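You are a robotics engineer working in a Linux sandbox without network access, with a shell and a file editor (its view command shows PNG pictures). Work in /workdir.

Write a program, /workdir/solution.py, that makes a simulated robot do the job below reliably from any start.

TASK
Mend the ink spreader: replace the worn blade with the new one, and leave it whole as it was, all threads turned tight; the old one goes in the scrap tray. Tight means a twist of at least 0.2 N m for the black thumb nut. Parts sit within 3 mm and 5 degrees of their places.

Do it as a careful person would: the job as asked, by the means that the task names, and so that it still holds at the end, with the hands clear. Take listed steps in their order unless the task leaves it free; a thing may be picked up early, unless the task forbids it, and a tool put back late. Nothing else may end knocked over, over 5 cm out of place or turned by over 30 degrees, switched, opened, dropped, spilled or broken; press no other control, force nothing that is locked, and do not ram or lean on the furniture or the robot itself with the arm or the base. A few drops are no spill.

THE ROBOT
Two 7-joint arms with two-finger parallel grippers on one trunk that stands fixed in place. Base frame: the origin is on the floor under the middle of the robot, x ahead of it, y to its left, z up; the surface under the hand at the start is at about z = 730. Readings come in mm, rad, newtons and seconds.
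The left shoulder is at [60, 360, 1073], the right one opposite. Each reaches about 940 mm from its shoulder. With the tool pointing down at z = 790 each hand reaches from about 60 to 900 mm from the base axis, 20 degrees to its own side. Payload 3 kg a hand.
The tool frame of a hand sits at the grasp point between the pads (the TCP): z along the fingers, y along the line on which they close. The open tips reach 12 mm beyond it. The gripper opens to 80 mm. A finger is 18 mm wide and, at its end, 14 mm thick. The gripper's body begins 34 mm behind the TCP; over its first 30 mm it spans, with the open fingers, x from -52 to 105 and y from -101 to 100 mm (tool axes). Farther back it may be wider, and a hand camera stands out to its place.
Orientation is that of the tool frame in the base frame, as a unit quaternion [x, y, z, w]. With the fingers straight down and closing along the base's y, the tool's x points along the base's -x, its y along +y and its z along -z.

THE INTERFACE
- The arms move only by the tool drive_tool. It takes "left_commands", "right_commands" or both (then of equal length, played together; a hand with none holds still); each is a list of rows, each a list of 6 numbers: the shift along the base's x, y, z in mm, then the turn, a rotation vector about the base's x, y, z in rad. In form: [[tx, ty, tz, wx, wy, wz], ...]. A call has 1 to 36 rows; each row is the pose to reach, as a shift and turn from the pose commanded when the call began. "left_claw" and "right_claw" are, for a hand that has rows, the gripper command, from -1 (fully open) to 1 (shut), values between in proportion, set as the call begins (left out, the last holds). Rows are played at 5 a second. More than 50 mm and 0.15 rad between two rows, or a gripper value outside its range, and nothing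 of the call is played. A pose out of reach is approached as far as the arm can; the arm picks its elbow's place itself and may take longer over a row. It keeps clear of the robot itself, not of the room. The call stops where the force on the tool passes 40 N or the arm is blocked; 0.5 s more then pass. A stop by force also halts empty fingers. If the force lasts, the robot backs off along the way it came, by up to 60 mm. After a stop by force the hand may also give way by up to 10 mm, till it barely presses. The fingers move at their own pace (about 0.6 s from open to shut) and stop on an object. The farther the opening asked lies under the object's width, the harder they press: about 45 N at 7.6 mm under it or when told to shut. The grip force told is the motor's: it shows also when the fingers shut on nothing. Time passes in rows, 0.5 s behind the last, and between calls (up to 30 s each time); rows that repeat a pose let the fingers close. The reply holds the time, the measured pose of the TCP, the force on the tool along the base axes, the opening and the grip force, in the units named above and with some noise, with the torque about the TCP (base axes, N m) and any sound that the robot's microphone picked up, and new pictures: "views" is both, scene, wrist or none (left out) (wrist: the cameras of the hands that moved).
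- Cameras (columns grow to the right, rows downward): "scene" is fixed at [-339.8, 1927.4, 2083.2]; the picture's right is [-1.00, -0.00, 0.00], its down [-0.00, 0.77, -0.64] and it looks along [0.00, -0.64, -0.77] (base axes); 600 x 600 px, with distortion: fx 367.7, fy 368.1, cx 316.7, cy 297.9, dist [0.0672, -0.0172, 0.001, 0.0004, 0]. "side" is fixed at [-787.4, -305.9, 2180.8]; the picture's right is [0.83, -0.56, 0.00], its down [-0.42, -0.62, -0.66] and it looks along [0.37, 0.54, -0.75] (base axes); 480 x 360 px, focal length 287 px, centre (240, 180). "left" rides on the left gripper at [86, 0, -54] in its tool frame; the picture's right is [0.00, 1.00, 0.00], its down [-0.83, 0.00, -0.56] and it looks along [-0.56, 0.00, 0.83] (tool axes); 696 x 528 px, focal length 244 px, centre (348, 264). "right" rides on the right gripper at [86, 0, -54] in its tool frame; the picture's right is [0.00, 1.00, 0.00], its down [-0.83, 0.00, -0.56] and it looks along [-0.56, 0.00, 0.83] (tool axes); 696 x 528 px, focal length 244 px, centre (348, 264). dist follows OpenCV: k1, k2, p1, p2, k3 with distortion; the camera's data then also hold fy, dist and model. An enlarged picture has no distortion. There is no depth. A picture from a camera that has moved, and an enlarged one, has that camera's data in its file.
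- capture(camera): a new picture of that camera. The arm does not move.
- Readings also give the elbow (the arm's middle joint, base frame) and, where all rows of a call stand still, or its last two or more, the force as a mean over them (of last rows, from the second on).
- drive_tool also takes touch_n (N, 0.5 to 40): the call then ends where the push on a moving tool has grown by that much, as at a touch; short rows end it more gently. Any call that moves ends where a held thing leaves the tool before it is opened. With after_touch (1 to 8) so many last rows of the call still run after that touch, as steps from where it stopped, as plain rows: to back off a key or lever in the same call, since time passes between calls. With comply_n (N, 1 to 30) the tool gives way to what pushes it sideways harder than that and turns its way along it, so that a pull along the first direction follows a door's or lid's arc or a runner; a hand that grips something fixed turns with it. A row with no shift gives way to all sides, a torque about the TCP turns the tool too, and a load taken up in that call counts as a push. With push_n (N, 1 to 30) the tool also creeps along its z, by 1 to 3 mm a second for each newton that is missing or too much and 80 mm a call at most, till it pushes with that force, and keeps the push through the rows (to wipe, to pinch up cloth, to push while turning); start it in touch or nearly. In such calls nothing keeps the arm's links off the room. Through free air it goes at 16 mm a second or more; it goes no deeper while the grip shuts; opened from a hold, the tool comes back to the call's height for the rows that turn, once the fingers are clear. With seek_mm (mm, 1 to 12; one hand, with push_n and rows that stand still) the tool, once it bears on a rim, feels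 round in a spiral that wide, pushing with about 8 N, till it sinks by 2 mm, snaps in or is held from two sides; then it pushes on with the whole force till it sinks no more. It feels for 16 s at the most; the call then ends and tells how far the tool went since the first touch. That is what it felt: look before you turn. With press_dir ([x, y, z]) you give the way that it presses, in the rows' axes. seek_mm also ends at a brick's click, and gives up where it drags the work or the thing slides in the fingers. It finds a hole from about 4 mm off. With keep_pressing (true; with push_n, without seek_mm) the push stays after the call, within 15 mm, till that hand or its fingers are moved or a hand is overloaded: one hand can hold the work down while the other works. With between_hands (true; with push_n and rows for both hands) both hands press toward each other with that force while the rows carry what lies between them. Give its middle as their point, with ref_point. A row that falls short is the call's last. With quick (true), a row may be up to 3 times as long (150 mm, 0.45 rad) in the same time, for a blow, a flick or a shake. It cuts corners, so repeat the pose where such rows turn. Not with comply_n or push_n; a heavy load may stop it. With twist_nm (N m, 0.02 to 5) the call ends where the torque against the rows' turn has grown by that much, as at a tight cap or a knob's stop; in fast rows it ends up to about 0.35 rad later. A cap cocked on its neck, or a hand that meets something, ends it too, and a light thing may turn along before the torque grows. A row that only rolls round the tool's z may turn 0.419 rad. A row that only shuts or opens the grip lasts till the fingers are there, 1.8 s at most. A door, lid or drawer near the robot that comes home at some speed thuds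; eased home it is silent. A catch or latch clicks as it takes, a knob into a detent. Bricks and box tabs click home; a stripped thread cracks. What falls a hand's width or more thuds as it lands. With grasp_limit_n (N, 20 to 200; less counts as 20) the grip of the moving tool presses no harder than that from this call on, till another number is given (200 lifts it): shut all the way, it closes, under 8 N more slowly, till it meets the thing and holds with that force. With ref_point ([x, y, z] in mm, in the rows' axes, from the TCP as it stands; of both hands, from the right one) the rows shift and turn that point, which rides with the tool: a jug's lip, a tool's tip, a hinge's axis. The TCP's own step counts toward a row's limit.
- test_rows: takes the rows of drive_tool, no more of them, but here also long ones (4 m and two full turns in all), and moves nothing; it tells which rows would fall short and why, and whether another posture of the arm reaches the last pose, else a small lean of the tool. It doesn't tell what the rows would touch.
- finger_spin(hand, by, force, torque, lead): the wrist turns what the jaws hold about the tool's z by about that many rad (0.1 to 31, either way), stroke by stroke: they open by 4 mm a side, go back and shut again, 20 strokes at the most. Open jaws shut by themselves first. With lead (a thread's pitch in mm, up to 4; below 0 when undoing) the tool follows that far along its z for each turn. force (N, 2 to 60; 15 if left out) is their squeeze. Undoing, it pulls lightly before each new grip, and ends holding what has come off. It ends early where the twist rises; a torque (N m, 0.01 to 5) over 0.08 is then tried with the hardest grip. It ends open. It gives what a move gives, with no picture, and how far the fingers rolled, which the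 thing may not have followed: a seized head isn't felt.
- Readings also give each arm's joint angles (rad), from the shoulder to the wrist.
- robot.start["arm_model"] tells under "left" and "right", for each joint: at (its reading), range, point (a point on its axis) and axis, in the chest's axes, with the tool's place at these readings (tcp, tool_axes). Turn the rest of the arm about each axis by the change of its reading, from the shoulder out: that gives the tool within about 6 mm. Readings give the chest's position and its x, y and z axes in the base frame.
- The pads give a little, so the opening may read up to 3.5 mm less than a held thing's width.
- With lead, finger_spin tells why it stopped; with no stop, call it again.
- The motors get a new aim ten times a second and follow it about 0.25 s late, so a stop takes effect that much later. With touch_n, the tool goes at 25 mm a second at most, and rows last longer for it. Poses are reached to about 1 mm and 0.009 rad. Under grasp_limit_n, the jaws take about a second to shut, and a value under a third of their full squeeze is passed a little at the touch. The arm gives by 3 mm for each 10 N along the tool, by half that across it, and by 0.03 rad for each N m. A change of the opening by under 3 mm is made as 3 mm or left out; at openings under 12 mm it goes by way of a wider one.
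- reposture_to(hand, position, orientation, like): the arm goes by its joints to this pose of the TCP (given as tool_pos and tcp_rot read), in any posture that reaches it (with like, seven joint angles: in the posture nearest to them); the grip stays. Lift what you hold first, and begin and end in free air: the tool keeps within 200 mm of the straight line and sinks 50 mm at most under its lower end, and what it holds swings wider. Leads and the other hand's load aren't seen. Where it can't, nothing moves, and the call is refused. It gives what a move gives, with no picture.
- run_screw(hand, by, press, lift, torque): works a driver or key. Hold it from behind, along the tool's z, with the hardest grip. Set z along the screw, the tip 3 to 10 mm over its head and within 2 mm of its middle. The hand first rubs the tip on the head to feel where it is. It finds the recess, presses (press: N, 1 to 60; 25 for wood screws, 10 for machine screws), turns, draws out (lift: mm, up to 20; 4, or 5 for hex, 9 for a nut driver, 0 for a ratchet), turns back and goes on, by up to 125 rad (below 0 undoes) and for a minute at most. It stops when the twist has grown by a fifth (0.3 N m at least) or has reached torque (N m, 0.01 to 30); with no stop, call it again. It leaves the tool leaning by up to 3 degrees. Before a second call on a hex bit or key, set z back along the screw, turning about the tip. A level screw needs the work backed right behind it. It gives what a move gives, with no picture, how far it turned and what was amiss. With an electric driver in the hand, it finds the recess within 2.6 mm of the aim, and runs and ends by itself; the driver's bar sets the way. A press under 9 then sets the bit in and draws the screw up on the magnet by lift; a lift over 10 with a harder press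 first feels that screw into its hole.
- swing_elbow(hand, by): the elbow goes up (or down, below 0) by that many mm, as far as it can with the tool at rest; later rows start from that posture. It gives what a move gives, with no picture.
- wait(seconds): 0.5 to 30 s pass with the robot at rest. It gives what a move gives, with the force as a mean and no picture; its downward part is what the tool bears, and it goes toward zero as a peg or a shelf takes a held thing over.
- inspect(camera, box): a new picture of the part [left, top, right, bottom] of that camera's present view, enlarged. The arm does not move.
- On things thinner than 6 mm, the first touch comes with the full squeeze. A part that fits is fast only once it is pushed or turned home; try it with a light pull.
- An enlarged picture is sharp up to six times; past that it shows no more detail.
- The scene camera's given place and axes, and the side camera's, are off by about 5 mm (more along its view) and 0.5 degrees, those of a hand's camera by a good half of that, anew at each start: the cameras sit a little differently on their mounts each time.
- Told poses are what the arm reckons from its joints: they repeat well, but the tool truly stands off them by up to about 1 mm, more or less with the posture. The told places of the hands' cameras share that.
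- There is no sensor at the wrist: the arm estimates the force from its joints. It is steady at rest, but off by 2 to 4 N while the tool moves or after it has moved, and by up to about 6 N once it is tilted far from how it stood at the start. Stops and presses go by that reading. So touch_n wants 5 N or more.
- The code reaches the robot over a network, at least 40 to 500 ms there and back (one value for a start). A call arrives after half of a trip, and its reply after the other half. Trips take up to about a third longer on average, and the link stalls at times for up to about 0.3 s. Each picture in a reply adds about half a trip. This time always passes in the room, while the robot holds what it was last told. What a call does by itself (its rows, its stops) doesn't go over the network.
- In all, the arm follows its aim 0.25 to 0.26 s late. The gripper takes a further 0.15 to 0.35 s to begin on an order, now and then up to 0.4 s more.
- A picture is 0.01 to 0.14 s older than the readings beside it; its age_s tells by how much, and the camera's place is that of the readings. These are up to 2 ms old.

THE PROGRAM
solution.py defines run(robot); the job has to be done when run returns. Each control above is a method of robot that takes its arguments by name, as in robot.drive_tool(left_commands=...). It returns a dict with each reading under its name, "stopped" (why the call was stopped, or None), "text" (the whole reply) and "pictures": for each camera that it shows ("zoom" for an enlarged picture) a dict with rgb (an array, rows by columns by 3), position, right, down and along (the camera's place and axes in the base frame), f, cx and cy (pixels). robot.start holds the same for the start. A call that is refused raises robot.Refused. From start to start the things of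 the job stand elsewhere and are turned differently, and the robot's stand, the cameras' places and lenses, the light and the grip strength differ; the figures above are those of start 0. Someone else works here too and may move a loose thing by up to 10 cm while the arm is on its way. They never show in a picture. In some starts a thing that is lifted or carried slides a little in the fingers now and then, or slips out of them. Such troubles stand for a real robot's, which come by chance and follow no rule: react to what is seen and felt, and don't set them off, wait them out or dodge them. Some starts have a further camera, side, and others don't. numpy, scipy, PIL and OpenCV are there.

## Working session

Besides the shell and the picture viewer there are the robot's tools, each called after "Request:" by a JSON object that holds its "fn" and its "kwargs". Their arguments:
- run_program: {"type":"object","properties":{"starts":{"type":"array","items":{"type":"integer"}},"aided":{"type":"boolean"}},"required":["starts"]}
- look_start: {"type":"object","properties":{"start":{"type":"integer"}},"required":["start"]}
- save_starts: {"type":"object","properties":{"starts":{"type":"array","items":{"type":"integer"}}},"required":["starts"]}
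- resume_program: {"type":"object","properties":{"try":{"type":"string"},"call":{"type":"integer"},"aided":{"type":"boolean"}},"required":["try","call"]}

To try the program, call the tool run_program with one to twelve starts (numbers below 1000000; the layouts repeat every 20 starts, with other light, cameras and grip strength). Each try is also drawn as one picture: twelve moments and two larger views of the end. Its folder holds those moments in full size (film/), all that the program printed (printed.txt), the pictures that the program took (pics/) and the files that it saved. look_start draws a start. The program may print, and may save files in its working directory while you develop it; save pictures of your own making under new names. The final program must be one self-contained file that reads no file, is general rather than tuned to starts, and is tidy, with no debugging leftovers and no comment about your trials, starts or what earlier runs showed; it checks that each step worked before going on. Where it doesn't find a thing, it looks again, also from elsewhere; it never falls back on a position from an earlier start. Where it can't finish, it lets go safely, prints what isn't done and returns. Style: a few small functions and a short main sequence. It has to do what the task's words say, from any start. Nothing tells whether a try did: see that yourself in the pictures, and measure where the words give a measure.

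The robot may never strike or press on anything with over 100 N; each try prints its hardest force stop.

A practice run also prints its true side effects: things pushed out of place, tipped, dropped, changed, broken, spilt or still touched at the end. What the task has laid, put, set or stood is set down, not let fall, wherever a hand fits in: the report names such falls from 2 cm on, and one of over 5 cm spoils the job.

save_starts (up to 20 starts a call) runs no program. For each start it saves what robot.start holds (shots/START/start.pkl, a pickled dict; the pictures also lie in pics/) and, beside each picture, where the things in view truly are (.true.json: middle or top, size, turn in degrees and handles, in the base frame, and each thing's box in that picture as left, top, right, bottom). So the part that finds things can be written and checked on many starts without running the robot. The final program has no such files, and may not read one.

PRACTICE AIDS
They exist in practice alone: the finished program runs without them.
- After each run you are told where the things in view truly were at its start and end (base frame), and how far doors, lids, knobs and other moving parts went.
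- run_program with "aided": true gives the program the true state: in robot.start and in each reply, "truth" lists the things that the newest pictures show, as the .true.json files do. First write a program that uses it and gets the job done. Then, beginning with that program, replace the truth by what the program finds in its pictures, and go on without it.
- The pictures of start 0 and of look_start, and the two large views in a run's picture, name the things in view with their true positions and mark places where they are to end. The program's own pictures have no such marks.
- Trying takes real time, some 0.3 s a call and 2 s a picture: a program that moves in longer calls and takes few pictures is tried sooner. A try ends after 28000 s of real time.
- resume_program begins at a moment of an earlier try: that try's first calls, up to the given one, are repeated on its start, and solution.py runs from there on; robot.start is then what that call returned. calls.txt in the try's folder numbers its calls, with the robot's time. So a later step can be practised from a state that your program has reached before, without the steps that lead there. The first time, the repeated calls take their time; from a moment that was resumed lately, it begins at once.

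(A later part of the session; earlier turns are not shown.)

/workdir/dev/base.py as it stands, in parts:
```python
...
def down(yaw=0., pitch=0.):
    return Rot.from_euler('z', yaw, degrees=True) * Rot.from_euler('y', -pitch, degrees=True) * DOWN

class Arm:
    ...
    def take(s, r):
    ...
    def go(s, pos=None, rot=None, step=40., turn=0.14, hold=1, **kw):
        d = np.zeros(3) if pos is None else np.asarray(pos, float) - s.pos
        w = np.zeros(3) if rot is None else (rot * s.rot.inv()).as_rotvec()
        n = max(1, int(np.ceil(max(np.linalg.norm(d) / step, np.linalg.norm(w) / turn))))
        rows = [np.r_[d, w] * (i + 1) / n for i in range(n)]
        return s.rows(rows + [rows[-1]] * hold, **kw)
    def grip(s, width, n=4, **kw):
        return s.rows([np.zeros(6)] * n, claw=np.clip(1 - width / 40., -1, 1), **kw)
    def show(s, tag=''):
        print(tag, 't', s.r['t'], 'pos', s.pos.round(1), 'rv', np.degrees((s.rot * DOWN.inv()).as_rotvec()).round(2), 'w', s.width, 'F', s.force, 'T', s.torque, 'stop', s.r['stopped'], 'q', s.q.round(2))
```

Request:
{"fn": "run_program", "kwargs": {"starts": [0], "aided": true}}

```text
start 0: the program ran to its end; ended at 17 s after 13 calls; force stops 0; side effects: none; picture: runs/002_start0/film.png
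truly, at the start (base frame, mm): new blade middle [645.0, -108.0, 734.0], turned 14.0 degrees; long clamp bar middle [731.0, 90.0, 768.0], turned -90.0 degrees; black thumb nut middle [731.0, 155.0, 780.0], turned -90.0 degrees; black thumb nut middle [731.0, 90.0, 780.0], turned -90.0 degrees; black thumb nut middle [731.0, 25.0, 780.0], turned -90.0 degrees; worn blade middle [718.0, 90.0, 758.0], turned -90.0 degrees; blade scrap top [685.0, 310.0, 734.0], turned -86.0 degrees; scrap tray middle [685.0, 310.0, 742.0], turned -86.0 degrees; squeegee handle middle [765.0, 90.0, 760.0], turned -90.0 degrees; red lock middle [595.0, 590.0, 740.0], turned -75.0 degrees; drop block middle [700.0, 540.0, 742.0], turned -100.0 degrees
truly, at the end (base frame, mm): new blade middle [645.0, -108.0, 734.0], turned 14.0 degrees; long clamp bar middle [731.0, 90.0, 768.0], turned -90.0 degrees; black thumb nut middle [731.0, 155.0, 780.0], turned -90.0 degrees; black thumb nut middle [731.0, 90.0, 780.0], turned -90.0 degrees; black thumb nut middle [731.0, 25.0, 780.0], turned -90.0 degrees; worn blade middle [718.0, 90.0, 758.0], turned -90.0 degrees; blade scrap top [685.0, 310.0, 734.0], turned -86.0 degrees; squeegee handle middle [765.0, 90.0, 760.0], turned -90.0 degrees; squeegee leaflet middle [974.0, 201.0, 863.0], turned -90.0 degrees; red lock middle [595.0, 590.0, 740.0], turned -75.0 degrees; scrap tray middle [685.0, 310.0, 742.0], turned -86.0 degrees; drop block middle [700.0, 540.0, 742.0], turned -100.0 degrees; letter r block middle [595.0, 700.0, 742.0], turned -165.0 degrees
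]), ('squeegee handle', [765.0, 90.0, 760.0]), ('red lock', [595.0, 590.0, 740.0]), ('drop block', [700.0, 540.0, 742.0])]
 t 3.7 pos [679.4  90.1 949.8] rv [ -0.12 -29.8    0.12] w 80.0 F [ 1.2 -0.4  0.9] T [0.18 0.4  0.02] stop None q [ 0.7   0.64 -0.05  1.6  -0.55  0.56  1.08]
t: 3.7
left_tool_pos: [488.4, 425.1, 1052.5]
left_tcp_rot: [-0.003, 1.0, -0.001, 0.001]
left_contact_force: [-0.4, -1.5, -0.1]
left_wrist_torque: [0.16, 0.09, -0.03]
left_grip_width: 80.0
left_grasp_force: 0.0
left_joint angles: [-0.101, -0.325, -0.047, 2.47, -0.016, 0.995, -0.133]
left_elbow: [36.9, 362.1, 1399.0]
right_tool_pos: [679.4, 90.1, 949.8]
right_tcp_rot: [-0.001, 0.966, -0.001, 0.257]
right_contact_force: [1.2, -0.4, 0.9]
right_wrist_torque: [0.18, 0.4, 0.02]
right_grip_width: 80.0
right_grasp_force: 0.2
right_joint angles: [0.7, 0.635, -0.052, 1.595, -0.548, 0.559, 1.077]
right_elbow: [257.0, -200.0, 1279.0]
right joints allow a turn about the tool's z of: [1.745, -4.887]
chest position: [0.1, 0.1, 1073.1]
chest axes: [[1.0, 0.0001, -0.0001], [-0.0001, 1.0, 0.0], [0.0001, 0.0, 1.0]]
 t 5.5 pos [700.3  89.9 900.1] rv [ 0.34 -0.23  0.11] w 80.0 F [-0.8 -0.3  0.7] T [-0.02 -0.15  0.09] stop None q [ 0.51  0.98  0.18  1.   -0.17  1.17  0.68]
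 t 6.9 pos [729.6  88.8 830.3] rv [-0.23 -0.23 -0.46] w 80.0 F [-0.3  0.4  1.1] T [-0.01  0.05  0.1 ] stop None q [ 0.54  1.32  0.16  0.56 -0.17  1.27  0.64]
3.00 times; it has an f, cx and cy of its own
{'position': array([643.4,  90.1, 885. ]), 'right': array([ 0.0078,  1.    , -0.0042]), 'down': array([ 0.8236, -0.0041,  0.5672]), 'along': array([ 0.5671, -0.0079, -0.8236]), 'f': 731.2, 'cx': 348.0, 'cy': 264.0, 'age_s': 0.015, 'rgb': (528, 696, 3)}
 t 8.9 pos [651.1  90.9 799.7] rv [  0.   -29.66  -0.12] w 80.0 F [1.6 1.2 0.8] T [-0.01  0.36 -0.02] stop None q [ 0.94  0.88 -0.32  1.65 -0.4   0.28  1.14]
 t 10.7 pos [650.8  90.3 900.5] rv [-0.23 -0.11  0.46] w 80.0 F [-0.7  0.2 -0.1] T [ 0.03  0.03 -0.17] stop None q [ 0.6   0.8   0.07  1.32 -0.06  1.03  0.68]
 t 13.4 pos [730.8 -60.8 849.4] rv [ 0.    0.12 80.02] w 80.0 F [-0.5  0.9  0.7] T [-0.13 -0.03  0.05] stop None q [ 0.21  0.86  0.28  1.37 -0.26  0.95 -0.84]
 t 15.2 pos [731.1 -59.3 800.2] rv [ 19.72 -19.59  88.35] w 80.0 F [-0.1  1.4  1.4] T [-0.07 -0.1  -0.03] stop None q [-0.1   0.99  0.57  1.51 -0.06  0.62 -1.3 ]
 t 16.9 pos [731.  -60.4 900.5] rv [ 0.12  0.12 79.77] w 80.0 F [-0.4  0.2 -0.5] T [ 0.07 -0.04 -0.05] stop None q [ 0.2   0.79  0.3   1.36 -0.25  1.02 -0.85]
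```

```bash
cd /workdir; ls runs/002_start0 runs/002_start0/*/; cat runs/002_start0/calls.txt | cut -c1-200
```

```text
runs/002_start0:
calls.txt
film
film.png
pics
printed.txt
solution.py

runs/002_start0/film/:
00_0s.png
01_0s.png
02_5s.png
03_5s.png
04_5s.png
05_11s.png
06_11s.png
07_17s.png
08_17s.png
09_17s.png
10_17s.png
11_17s.png

runs/002_start0/pics/:
000_left.json
000_left.png
000_right.json
000_right.png
000_scene.json
000_scene.png
000_side.json
000_side.png
002_right.json
002_right.png
003_zoom.json
003_zoom.png
004_right.json
004_right.png
006_right.json
006_right.png
007_zoom.json
007_zoom.png
008_right.json
008_right.png
009_zoom.json
009_zoom.png
013_right.json
013_right.png
014_zoom.json
014_zoom.png
1 1.4 s drive_tool
2 3.7 s drive_tool
3 3.9 s inspect
4 5.5 s drive_tool
5 6.9 s drive_tool
6 7.0 s inspect
7 8.9 s drive_tool
8 9.0 s inspect
9 10.7 s drive_tool
10 13.4 s drive_tool
11 15.2 s drive_tool
12 15.3 s inspect
13 16.9 s drive_tool
```

View /workdir/runs/002_start0/film.png

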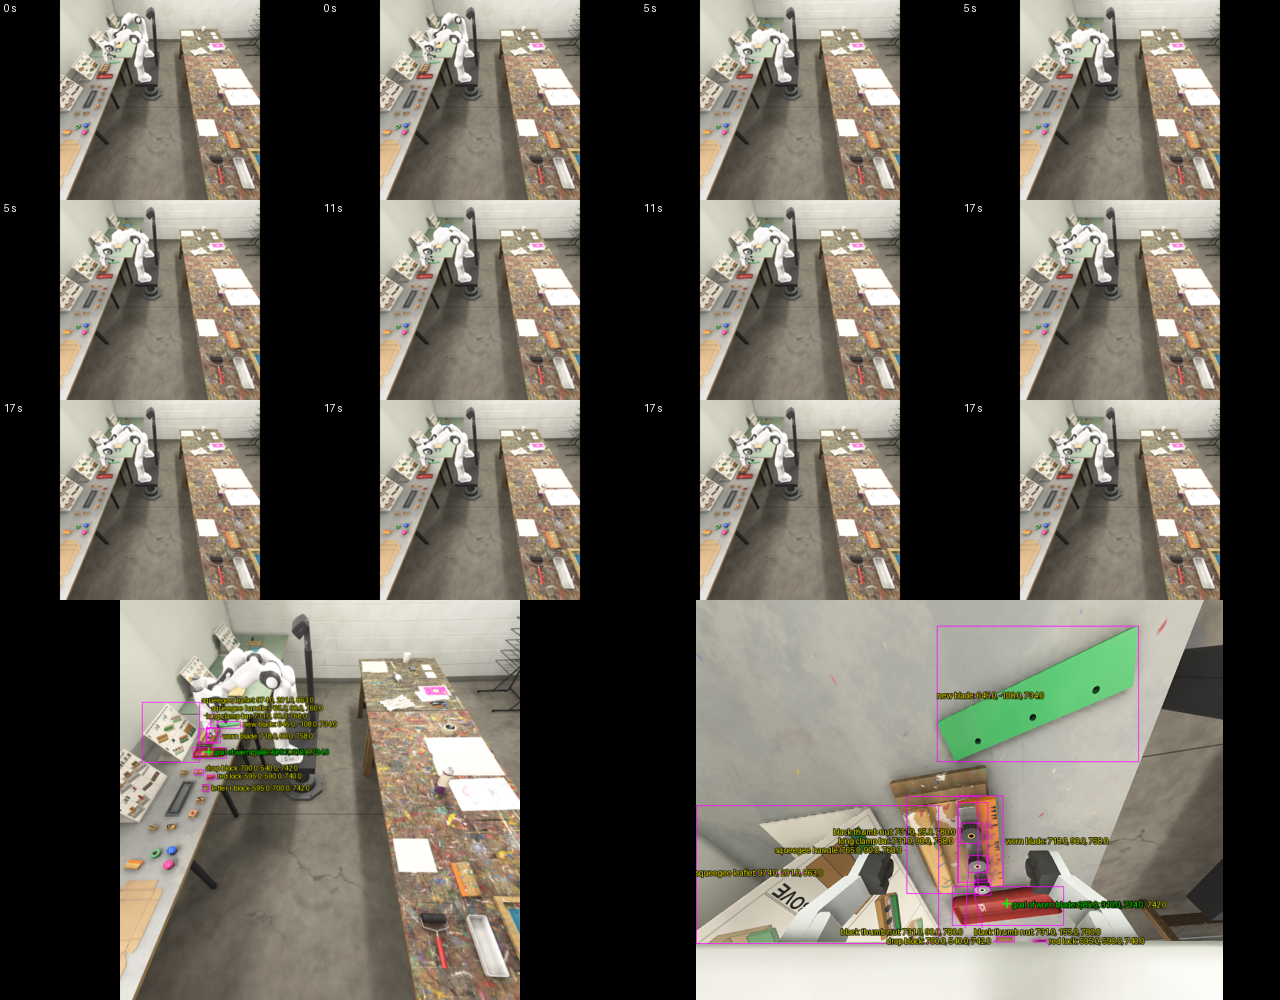

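```bash
cd /workdir; cat > dev/mont.py <<'EOF'
import sys, cv2, numpy as np
# usage: mont.py out cols scale files...
out, cols, sc = sys.argv[1], int(sys.argv[2]), float(sys.argv[3])
ims=[]
for f in sys.argv[4:]:
    a=cv2.imread(f); 
    k=sc*696/a.shape[1]; k=min(k, sc*528/a.shape[0])
    a=cv2.resize(a,None,fx=k,fy=k,interpolation=cv2.INTER_AREA if k<1 else cv2.INTER_CUBIC)
    c=np.zeros((int(528*sc)+2,int(696*sc)+2,3),np.uint8); c[:a.shape[0],:a.shape[1]]=a
    p=f.split('/'); cv2.putText(c,(p[-3] if len(p)>2 else '')+' '+p[-1][:-4],(4,14),0,0.45,(0,255,255),1); ims.append(c)
while len(ims)%cols: ims.append(np.zeros_like(ims[0]))
cv2.imwrite(out,np.vstack([np.hstack(ims[i:i+cols]) for i in range(0,len(ims),cols)]))
EOF
P=runs/002_start0/pics; python3 dev/mont.py pics/a.png 2 1 $P/002_right.png $P/004_right.png $P/006_right.png $P/007_zoom.png $P/009_zoom.png $P/014_zoom.png
```

```text
(no output)
```

View /workdir/pics/a.png

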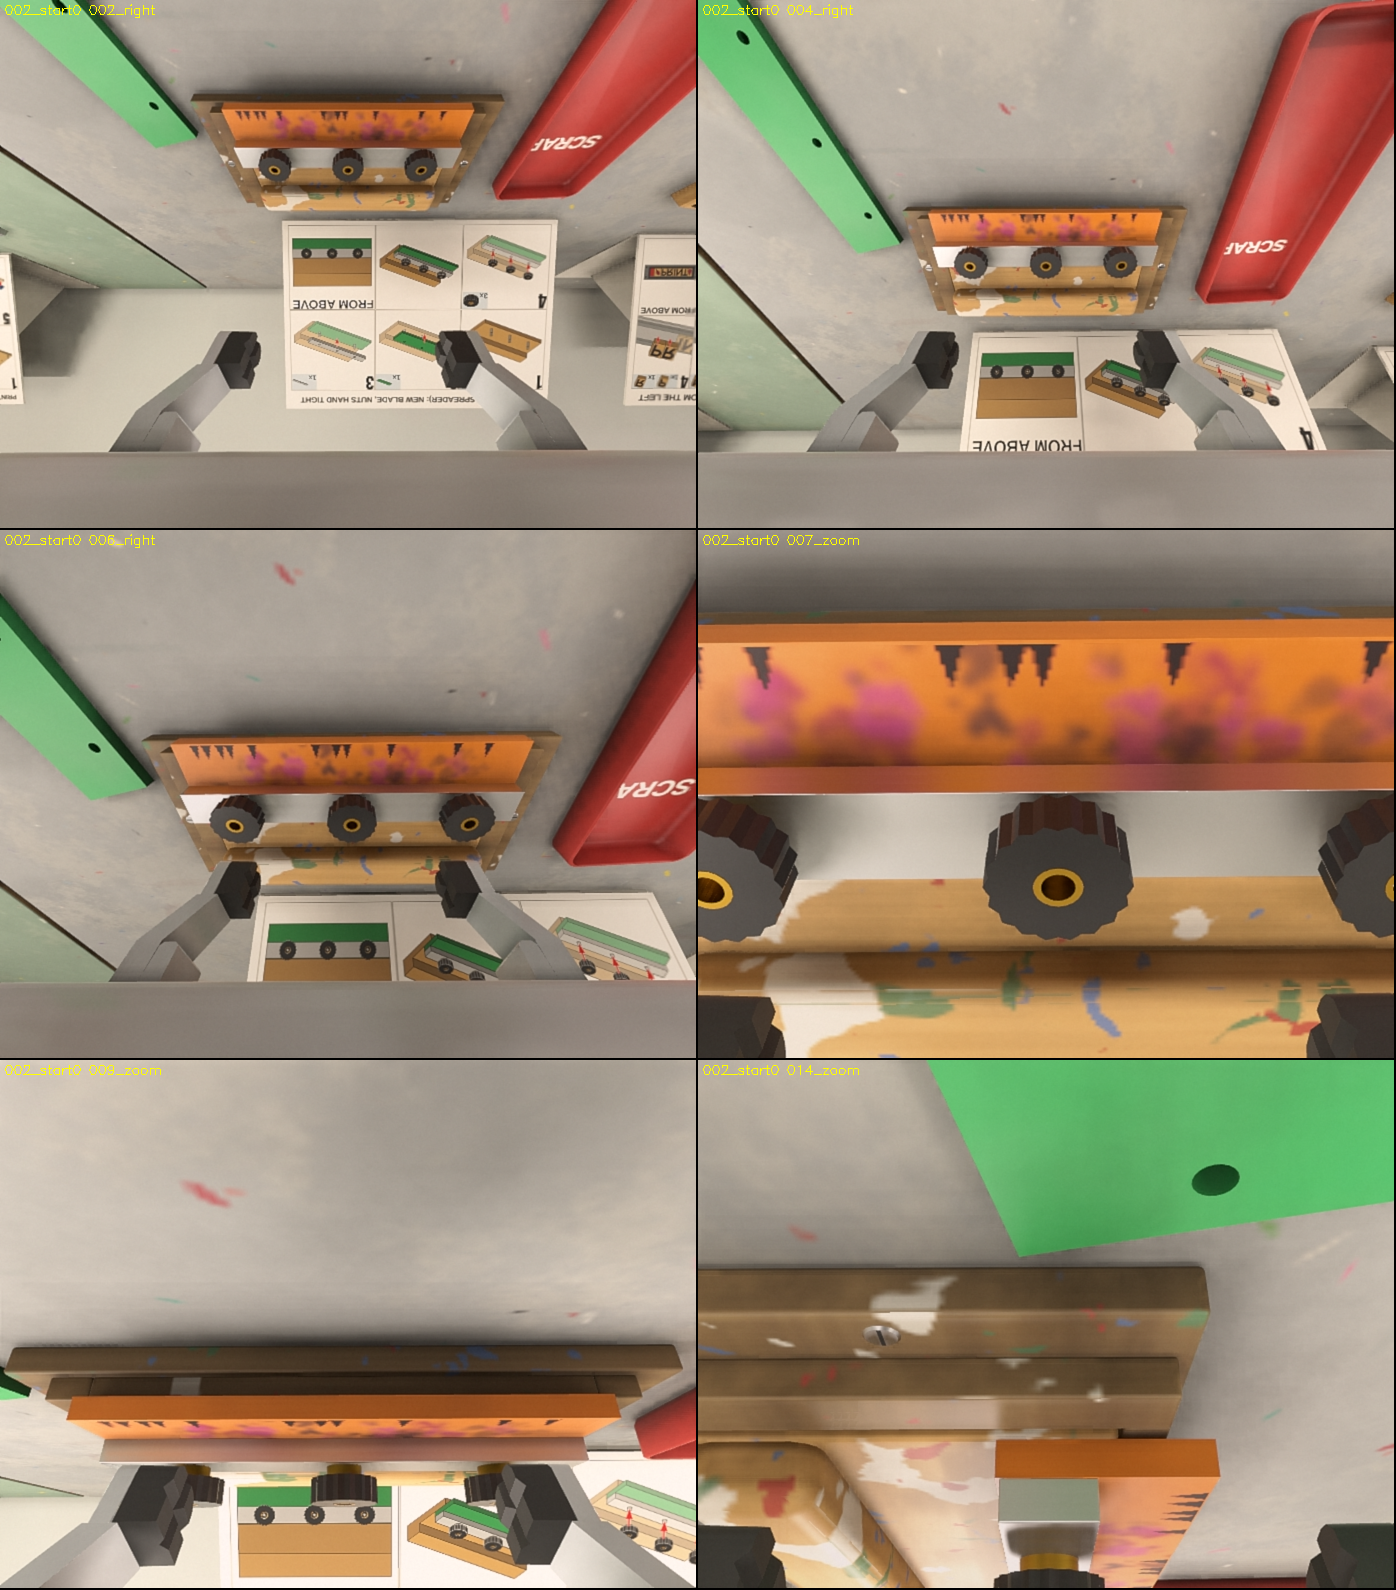

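```bash
cd /workdir; cat dev/base.py > solution.py; cat >> solution.py <<'EOF'

def tr(r, names=('nut','bar','blade')):
    for t in r.get('truth', []):
        if any(n in t['name'] for n in names) and 'centre' in t: print('   truth', t['name'], t['centre'], t['yaw'], t['tilt'])
def head(r): print('   TEXT', [l for l in r['text'].split('\n') if not l.startswith(('left_','right_','chest','t:'))], {k:v for k,v in r.items() if not k.startswith(('left_','right_','chest','text','pictures','truth'))})
def run(robot):
    R = Arm(robot, 'right'); L = Arm(robot, 'left')
    R.go(R.pos + [0, -150, 0])
    L.go([600, 150, 760], down(0)); L.show()
    for w in (80, 50, 28, 22, 0):
        L.grip(w)
        r = L.go([600, 150, 730], down(0), step=3, touch_n=6); L.show(f'touch {w}'); head(r)
        r = L.take(robot.wait(seconds=0.5)); L.show('  wait')
        L.go([600, 150, 760], down(0), views='wrist')
    L.grip(44)
    L.go([600, 150, 830], down(0))
    L.go([731, 155, 830], down(0)); L.go([731, 155, 830], down(0)); L.show()
    L.go([731, 155, 789], down(0), step=10, views='wrist'); L.show()
    robot.inspect(camera='left', box=[232, 220, 464, 396])
    r = L.take(robot.finger_spin(hand='left', by=-6.28, force=30, torque=1.0, lead=-1.0)); L.show('spin'); head(r)
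    r = robot.capture(camera='left'); tr(r)
    r = L.take(robot.finger_spin(hand='left', by=-12.56, force=15, lead=-1.0)); L.show('spin'); head(r)
    r = robot.capture(camera='left'); tr(r)
EOF
```

```text
(no output)
```

Request:
{"fn": "run_program", "kwargs": {"starts": [0], "aided": true}}

```text
start 0: the program ran to its end; ended at 140 s after 32 calls; force stops 0; side effects: none; picture: runs/003_start0/film.png
truly, at the start (base frame, mm): new blade middle [645.0, -108.0, 734.0], turned 14.0 degrees; long clamp bar middle [731.0, 90.0, 768.0], turned -90.0 degrees; black thumb nut middle [731.0, 155.0, 780.0], turned -90.0 degrees; black thumb nut middle [731.0, 90.0, 780.0], turned -90.0 degrees; black thumb nut middle [731.0, 25.0, 780.0], turned -90.0 degrees; worn blade middle [718.0, 90.0, 758.0], turned -90.0 degrees; blade scrap top [685.0, 310.0, 734.0], turned -86.0 degrees; scrap tray middle [685.0, 310.0, 742.0], turned -86.0 degrees; squeegee handle middle [765.0, 90.0, 760.0], turned -90.0 degrees; red lock middle [595.0, 590.0, 740.0], turned -75.0 degrees; drop block middle [700.0, 540.0, 742.0], turned -100.0 degrees
truly, at the end (base frame, mm): new blade middle [645.0, -108.0, 734.0], turned 14.0 degrees; long clamp bar middle [730.0, 91.0, 768.0], turned -90.0 degrees; black thumb nut middle [730.0, 156.0, 783.0], turned -91.0 degrees; black thumb nut middle [730.0, 91.0, 780.0], turned -90.0 degrees; black thumb nut middle [730.0, 26.0, 780.0], turned -90.0 degrees; worn blade middle [717.0, 91.0, 758.0], turned -90.0 degrees; blade scrap top [685.0, 310.0, 734.0], turned -86.0 degrees; squeegee handle middle [764.0, 91.0, 760.0], turned -90.0 degrees; scrap tray middle [685.0, 310.0, 742.0], turned -86.0 degrees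; squeegee leaflet middle [974.0, 201.0, 863.0], turned -90.0 degrees; red thumb nut middle [630.0, -485.0, 737.0], turned -90.0 degrees; drop block middle [700.0, 540.0, 742.0], turned -100.0 degrees; letter t block middle [805.0, 545.0, 742.0], turned 80.0 degrees; red thumb nut middle [695.0, -485.0, 737.0], turned -90.0 degrees; corner guide middle [645.0, -560.0, 738.0], turned 4.0 degrees
e tool's z of: [4.712, -2.269]", "stopped in row 8 (left hand): the force on the tool changed by as much as was asked; the commanded pose now lies on the row's line, as far along as the tool got"] {'stopped': "stopped in row 8 (left hand): the force on the tool changed by as much as was asked; the commanded pose now lies on the row's line, as far along as the tool got", 't': 32.1, "left joints allow a turn about the tool's z of": [4.712, -2.269], 'stopped in row 8 (left hand)': "the force on the tool changed by as much as was asked; the commanded pose now lies on the row's line, as far along as the tool got"}
  wait t 33.2 pos [600.3 150.1 741.9] rv [ 0.23 -0.23  0.11] w 0.0 F [-1.   0.5  2.6] T [-0.09 -0.01  0.  ] stop None q [ 0.24  0.68  0.11  2.05 -0.19  0.42  0.5 ]
 t 39.7 pos [731.6 155.  830.4] rv [0.34 0.   0.  ] w 44.3 F [ 0.4 -0.9  1.8] T [ 0.    0.05 -0.09] stop None q [ 0.19  0.78  0.13  1.56 -0.13  0.82  0.37]
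 t 41.5 pos [730.9 154.9 788.4] rv [-0.11  0.    0.  ] w 44.3 F [-0.5  0.6  1. ] T [-0.15 -0.01 -0.11] stop None q [ 0.19  0.85  0.13  1.54 -0.13  0.75  0.37]
spin t 77.0 pos [731.3 156.6 789.1] rv [0.   0.34 0.  ] w 41.9 F [0.9 0.2 0.6] T [-0.09  0.16  0.08] stop None q [ 0.23  0.85  0.08  1.54 -0.08  0.76  0.34]
   TEXT ['fingers rolled: -6.283', 'strokes: 4'] {'stopped': None, 't': 77.0, 'fingers rolled': -6.283, 'strokes': 4}
   truth new blade [645.0, -108.0, 734.0] 14.0 0
   truth long clamp bar [731.0, 91.0, 768.0] -90.0 0
   truth black thumb nut [730.0, 156.0, 781.0] -90.0 0
   truth black thumb nut [731.0, 91.0, 780.0] -90.0 0
   truth black thumb nut [731.0, 26.0, 780.0] -90.0 0
   truth worn blade [718.0, 91.0, 758.0] -90.0 0
   truth red thumb nut [630.0, -485.0, 737.0] -90.0 0
   truth red thumb nut [695.0, -485.0, 737.0] -90.0 0
spin t 139.9 pos [730.3 156.8 790.8] rv [-0.69  0.69  0.  ] w 41.9 F [-0.1 -0.5 -0.5] T [ 0.1   0.14 -0.01] stop None q [ 0.25  0.84  0.05  1.54 -0.03  0.76  0.3 ]
   TEXT ['fingers rolled: -12.566', 'strokes: 6'] {'stopped': None, 't': 139.9, 'fingers rolled': -12.566, 'strokes': 6}
   truth new blade [645.0, -108.0, 734.0] 14.0 0
   truth long clamp bar [730.0, 91.0, 768.0] -90.0 0
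   truth black thumb nut [730.0, 156.0, 783.0] -91.0 0
   truth black thumb nut [730.0, 91.0, 780.0] -90.0 0
   truth black thumb nut [730.0, 26.0, 780.0] -90.0 0
   truth worn blade [717.0, 91.0, 758.0] -90.0 0
   truth red thumb nut [630.0, -485.0, 737.0] -90.0 0
   truth red thumb nut [695.0, -485.0, 737.0] -90.0 0
```

```bash
cd /workdir; cat $(ls -d runs/* | tail -1)/printed.txt; ls $(ls -d runs/* | tail -1)/pics | grep png
```

```text
 t 4.3 pos [599.3 149.6 759.5] rv [0.11 0.   0.  ] w 80.0 F [-0.8 -0.4  0.6] T [-0.06 -0.06 -0.05] stop None q [ 0.23  0.64  0.13  2.07 -0.19  0.45  0.5 ]
touch 80 t 7.9 pos [599.9 149.6 741.8] rv [ 0.   -0.11  0.  ] w 80.0 F [ 0.3 -0.1  1.2] T [ 0.12  0.09 -0.01] stop stopped in row 8 (left hand): the force on the tool changed by as much as was asked; the commanded pose now lies on the row's line, as far along as the tool got q [ 0.23  0.68  0.12  2.05 -0.19  0.42  0.5 ]
   TEXT ["left joints allow a turn about the tool's z of: [4.712, -2.269]", "stopped in row 8 (left hand): the force on the tool changed by as much as was asked; the commanded pose now lies on the row's line, as far along as the tool got"] {'stopped': "stopped in row 8 (left hand): the force on the tool changed by as much as was asked; the commanded pose now lies on the row's line, as far along as the tool got", 't': 7.9, "left joints allow a turn about the tool's z of": [4.712, -2.269], 'stopped in row 8 (left hand)': "the force on the tool changed by as much as was asked; the commanded pose now lies on the row's line, as far along as the tool got"}
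  wait t 8.9 pos [599.9 149.5 741.9] rv [ 0.11 -0.11  0.  ] w 80.0 F [ 0.1 -0.1  1.2] T [ 0.11  0.08 -0.01] stop None q [ 0.24  0.68  0.12  2.05 -0.19  0.42  0.51]
touch 50 t 14.2 pos [600.2 150.4 742. ] rv [-0.11  0.11 -0.11] w 49.9 F [-1.4 -0.3  1.2] T [-0.11 -0.12  0.03] stop stopped in row 9 (left hand): the force on the tool changed by as much as was asked; the commanded pose now lies on the row's line, as far along as the tool got q [ 0.23  0.68  0.13  2.05 -0.19  0.42  0.5 ]
   TEXT ["left joints allow a turn about the tool's z of: [4.712, -2.269]", "stopped in row 9 (left hand): the force on the tool changed by as much as was asked; the commanded pose now lies on the row's line, as far along as the tool got"] {'stopped': "stopped in row 9 (left hand): the force on the tool changed by as much as was asked; the commanded pose now lies on the row's line, as far along as the tool got", 't': 14.2, "left joints allow a turn about the tool's z of": [4.712, -2.269], 'stopped in row 9 (left hand)': "the force on the tool changed by as much as was asked; the commanded pose now lies on the row's line, as far along as the tool got"}
  wait t 15.2 pos [600.3 150.4 742. ] rv [-0.23  0.11 -0.11] w 49.9 F [-1.3 -0.3  0.8] T [-0.12 -0.12  0.03] stop None q [ 0.23  0.68  0.13  2.05 -0.19  0.42  0.5 ]
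touch 28 t 20.3 pos [600.  150.1 742.3] rv [ 0.23  0.   -0.11] w 27.9 F [-0.7 -0.7  0.7] T [0.02 0.03 0.04] stop stopped in row 8 (left hand): the force on the tool changed by as much as was asked; the commanded pose now lies on the row's line, as far along as the tool got q [ 0.24  0.68  0.12  2.05 -0.19  0.42  0.5 ]
   TEXT ["left joints allow a turn about the tool's z of: [4.712, -2.269]", "stopped in row 8 (left hand): the force on the tool changed by as much as was asked; the commanded pose now lies on the row's line, as far along as the tool got"] {'stopped': "stopped in row 8 (left hand): the force on the tool changed by as much as was asked; the commanded pose now lies on the row's line, as far along as the tool got", 't': 20.3, "left joints allow a turn about the tool's z of": [4.712, -2.269], 'stopped in row 8 (left hand)': "the force on the tool changed by as much as was asked; the commanded pose now lies on the row's line, as far along as the tool got"}
  wait t 21.3 pos [600.  150.1 742.3] rv [ 0.23  0.   -0.11] w 27.9 F [-0.8 -0.8  0.6] T [0.01 0.02 0.03] stop None q [ 0.24  0.68  0.12  2.05 -0.19  0.42  0.5 ]
touch 22 t 26.1 pos [600.1 150.2 742. ] rv [-0.23  0.   -0.11] w 22.0 F [0.  1.2 1.2] T [-0.31 -0.12 -0.07] stop stopped in row 8 (left hand): the force on the tool changed by as much as was asked; the commanded pose now lies on the row's line, as far along as the tool got q [ 0.23  0.68  0.12  2.05 -0.18  0.42  0.49]
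   TEXT ["left joints allow a turn about the tool's z of: [4.712, -2.269]", "stopped in row 8 (left hand): the force on the tool changed by as much as was asked; the commanded pose now lies on the row's line, as far along as the tool got"] {'stopped': "stopped in row 8 (left hand): the force on the tool changed by as much as was asked; the commanded pose now lies on the row's line, as far along as the tool got", 't': 26.1, "left joints allow a turn about the tool's z of": [4.712, -2.269], 'stopped in row 8 (left hand)': "the force on the tool changed by as much as was asked; the commanded pose now lies on the row's line, as far along as the tool got"}
  wait t 27.2 pos [600.1 150.2 742. ] rv [-0.34  0.   -0.11] w 22.0 F [0.  1.2 1.2] T [-0.31 -0.12 -0.08] stop None q [ 0.23  0.68  0.12  2.05 -0.18  0.42  0.49]
touch 0 t 32.1 pos [600.3 150.2 741.9] rv [ 0.23 -0.23  0.11] w 0.0 F [-1.   0.5  2.4] T [-0.09 -0.01  0.01] stop stopped in row 8 (left hand): the force on the tool changed by as much as was asked; the commanded pose now lies on the row's line, as far along as the tool got q [ 0.24  0.68  0.11  2.05 -0.19  0.42  0.5 ]
   TEXT ["left joints allow a turn about the tool's z of: [4.712, -2.269]", "stopped in row 8 (left hand): the force on the tool changed by as much as was asked; the commanded pose now lies on the row's line, as far along as the tool got"] {'stopped': "stopped in row 8 (left hand): the force on the tool changed by as much as was asked; the commanded pose now lies on the row's line, as far along as the tool got", 't': 32.1, "left joints allow a turn about the tool's z of": [4.712, -2.269], 'stopped in row 8 (left hand)': "the force on the tool changed by as much as was asked; the commanded pose now lies on the row's line, as far along as the tool got"}
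  wait t 33.2 pos [600.3 150.1 741.9] rv [ 0.23 -0.23  0.11] w 0.0 F [-1.   0.5  2.6] T [-0.09 -0.01  0.  ] stop None q [ 0.24  0.68  0.11  2.05 -0.19  0.42  0.5 ]
 t 39.7 pos [731.6 155.  830.4] rv [0.34 0.   0.  ] w 44.3 F [ 0.4 -0.9  1.8] T [ 0.    0.05 -0.09] stop None q [ 0.19  0.78  0.13  1.56 -0.13  0.82  0.37]
 t 41.5 pos [730.9 154.9 788.4] rv [-0.11  0.    0.  ] w 44.3 F [-0.5  0.6  1. ] T [-0.15 -0.01 -0.11] stop None q [ 0.19  0.85  0.13  1.54 -0.13  0.75  0.37]
spin t 77.0 pos [731.3 156.6 789.1] rv [0.   0.34 0.  ] w 41.9 F [0.9 0.2 0.6] T [-0.09  0.16  0.08] stop None q [ 0.23  0.85  0.08  1.54 -0.08  0.76  0.34]
   TEXT ['fingers rolled: -6.283', 'strokes: 4'] {'stopped': None, 't': 77.0, 'fingers rolled': -6.283, 'strokes': 4}
   truth new blade [645.0, -108.0, 734.0] 14.0 0
   truth long clamp bar [731.0, 91.0, 768.0] -90.0 0
   truth black thumb nut [730.0, 156.0, 781.0] -90.0 0
   truth black thumb nut [731.0, 91.0, 780.0] -90.0 0
   truth black thumb nut [731.0, 26.0, 780.0] -90.0 0
   truth worn blade [718.0, 91.0, 758.0] -90.0 0
   truth red thumb nut [630.0, -485.0, 737.0] -90.0 0
   truth red thumb nut [695.0, -485.0, 737.0] -90.0 0
spin t 139.9 pos [730.3 156.8 790.8] rv [-0.69  0.69  0.  ] w 41.9 F [-0.1 -0.5 -0.5] T [ 0.1   0.14 -0.01] stop None q [ 0.25  0.84  0.05  1.54 -0.03  0.76  0.3 ]
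   TEXT ['fingers rolled: -12.566', 'strokes: 6'] {'stopped': None, 't': 139.9, 'fingers rolled': -12.566, 'strokes': 6}
   truth new blade [645.0, -108.0, 734.0] 14.0 0
   truth long clamp bar [730.0, 91.0, 768.0] -90.0 0
   truth black thumb nut [730.0, 156.0, 783.0] -91.0 0
   truth black thumb nut [730.0, 91.0, 780.0] -90.0 0
   truth black thumb nut [730.0, 26.0, 780.0] -90.0 0
   truth worn blade [717.0, 91.0, 758.0] -90.0 0
   truth red thumb nut [630.0, -485.0, 737.0] -90.0 0
   truth red thumb nut [695.0, -485.0, 737.0] -90.0 0
000_left.png
000_right.png
000_scene.png
000_side.png
007_left.png
012_left.png
017_left.png
022_left.png
027_left.png
033_left.png
035_zoom.png
038_left.png
041_left.png
```

```bash
cd /workdir; cat dev/base.py > solution.py; cat >> solution.py <<'EOF'

def tr(r, names=('black','bar','blade')):
    for t in r.get('truth', []):
        if any(n in t['name'] for n in names) and 'centre' in t: print('   truth', t['name'], t['centre'], t['yaw'], t['tilt'])
def head(r): print('   TEXT', [l for l in r['text'].split('\n') if not l.startswith(('left_','right_','chest','t:'))])
def run(robot):
    import time
    L = Arm(robot, 'left')
    r = L.take(robot.finger_spin(hand='left', by=-31, force=15, lead=-1.0)); L.show('spin'); head(r)
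    r = robot.capture(camera='left'); tr(r)
    robot.inspect(camera='left', box=[232, 220, 464, 396])
    r = L.go(L.pos + [0, 0, 30], step=5, touch_n=8, views='wrist'); L.show(); tr(r)
    robot.inspect(camera='left', box=[232, 220, 464, 396])
EOF
```

```text
(no output)
```

Request:
{"fn": "resume_program", "kwargs": {"try": "003_start0", "call": 32, "aided": true}}

```text
start 0: the program ran to its end; ended at 204 s after 5 calls; force stops 0; side effects: blade nut0 is still touched; picture: runs/004_start0/film.png
truly, at the start (base frame, mm): new blade middle [645.0, -108.0, 734.0], turned 14.0 degrees; long clamp bar middle [731.0, 90.0, 768.0], turned -90.0 degrees; black thumb nut middle [731.0, 155.0, 780.0], turned -90.0 degrees; black thumb nut middle [731.0, 90.0, 780.0], turned -90.0 degrees; black thumb nut middle [731.0, 25.0, 780.0], turned -90.0 degrees; worn blade middle [718.0, 90.0, 758.0], turned -90.0 degrees; blade scrap top [685.0, 310.0, 734.0], turned -86.0 degrees; scrap tray middle [685.0, 310.0, 742.0], turned -86.0 degrees; squeegee handle middle [765.0, 90.0, 760.0], turned -90.0 degrees; red lock middle [595.0, 590.0, 740.0], turned -75.0 degrees; drop block middle [700.0, 540.0, 742.0], turned -100.0 degrees
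truly, at the end (base frame, mm): new blade middle [645.0, -108.0, 734.0], turned 14.0 degrees; long clamp bar middle [730.0, 91.0, 768.0], turned -90.0 degrees; black thumb nut middle [729.0, 156.0, 820.0], turned 5.0 degrees; black thumb nut middle [730.0, 91.0, 780.0], turned -90.0 degrees; black thumb nut middle [730.0, 26.0, 780.0], turned -90.0 degrees; worn blade middle [717.0, 91.0, 758.0], turned -90.0 degrees; blade scrap top [685.0, 310.0, 734.0], turned -86.0 degrees; squeegee handle middle [764.0, 91.0, 760.0], turned -90.0 degrees; scrap tray middle [685.0, 310.0, 742.0], turned -86.0 degrees; squeegee leaflet middle [974.0, 201.0, 863.0], turned -90.0 degrees; red thumb nut middle [630.0, -485.0, 737.0], turned -90.0 degrees; drop block middle [700.0, 540.0, 742.0], turned -100.0 degrees; red thumb nut middle [695.0, -485.0, 737.0], turned -90.0 degrees; letter t block middle [805.0, 545.0, 742.0], turned 80.0 degrees; corner guide middle [645.0, -560.0, 738.0], turned 4.0 degrees
spin t 201.7 pos [730.4 156.3 801. ] rv [ -0.52   1.05 100.55] w 27.0 F [0.2 0.  1.4] T [-0.1   0.07 -0.05] stop it has come off its thread and is still held q [ 0.53  0.85 -0.29  1.55  0.33  0.79  1.86]
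   TEXT ['fingers rolled: -14.312', 'strokes: 6', 'stopped: it has come off its thread and is still held']
   truth new blade [645.0, -108.0, 734.0] 14.0 0
   truth long clamp bar [730.0, 91.0, 768.0] -90.0 0
   truth black thumb nut [730.0, 156.0, 791.0] 5.0 1
   truth black thumb nut [730.0, 91.0, 780.0] -90.0 0
   truth black thumb nut [730.0, 26.0, 780.0] -90.0 0
   truth worn blade [717.0, 91.0, 758.0] -90.0 0
 t 203.9 pos [730.1 156.6 829.9] rv [ -0.52   1.05 100.55] w 26.4 F [-0.9 -0.3  0.1] T [-0.06  0.19  0.12] stop None q [ 0.54  0.79 -0.3   1.57  0.32  0.83  1.87]
   truth new blade [645.0, -108.0, 734.0] 14.0 0
   truth long clamp bar [730.0, 91.0, 768.0] -90.0 0
   truth black thumb nut [729.0, 156.0, 820.0] 5.0 1
   truth black thumb nut [730.0, 91.0, 780.0] -90.0 0
   truth black thumb nut [730.0, 26.0, 780.0] -90.0 0
   truth worn blade [717.0, 91.0, 758.0] -90.0 0
```

```bash
cd /workdir; D=$(ls -d runs/* | tail -1); cat $D/printed.txt; ls $D/pics | grep png
```

```text
spin t 201.7 pos [730.4 156.3 801. ] rv [ -0.52   1.05 100.55] w 27.0 F [0.2 0.  1.4] T [-0.1   0.07 -0.05] stop it has come off its thread and is still held q [ 0.53  0.85 -0.29  1.55  0.33  0.79  1.86]
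   TEXT ['fingers rolled: -14.312', 'strokes: 6', 'stopped: it has come off its thread and is still held']
   truth new blade [645.0, -108.0, 734.0] 14.0 0
   truth long clamp bar [730.0, 91.0, 768.0] -90.0 0
   truth black thumb nut [730.0, 156.0, 791.0] 5.0 1
   truth black thumb nut [730.0, 91.0, 780.0] -90.0 0
   truth black thumb nut [730.0, 26.0, 780.0] -90.0 0
   truth worn blade [717.0, 91.0, 758.0] -90.0 0
 t 203.9 pos [730.1 156.6 829.9] rv [ -0.52   1.05 100.55] w 26.4 F [-0.9 -0.3  0.1] T [-0.06  0.19  0.12] stop None q [ 0.54  0.79 -0.3   1.57  0.32  0.83  1.87]
   truth new blade [645.0, -108.0, 734.0] 14.0 0
   truth long clamp bar [730.0, 91.0, 768.0] -90.0 0
   truth black thumb nut [729.0, 156.0, 820.0] 5.0 1
   truth black thumb nut [730.0, 91.0, 780.0] -90.0 0
   truth black thumb nut [730.0, 26.0, 780.0] -90.0 0
   truth worn blade [717.0, 91.0, 758.0] -90.0 0
042_left.png
045_left.png
046_zoom.png
047_left.png
048_zoom.png
```

```bash
cd /workdir; P=runs/004_start0/pics; Q=runs/003_start0/pics; python3 dev/mont.py pics/a.png 2 1 $Q/033_left.png $Q/035_zoom.png $P/045_left.png $P/046_zoom.png $P/047_left.png $P/048_zoom.png
```

```text
(no output)
```

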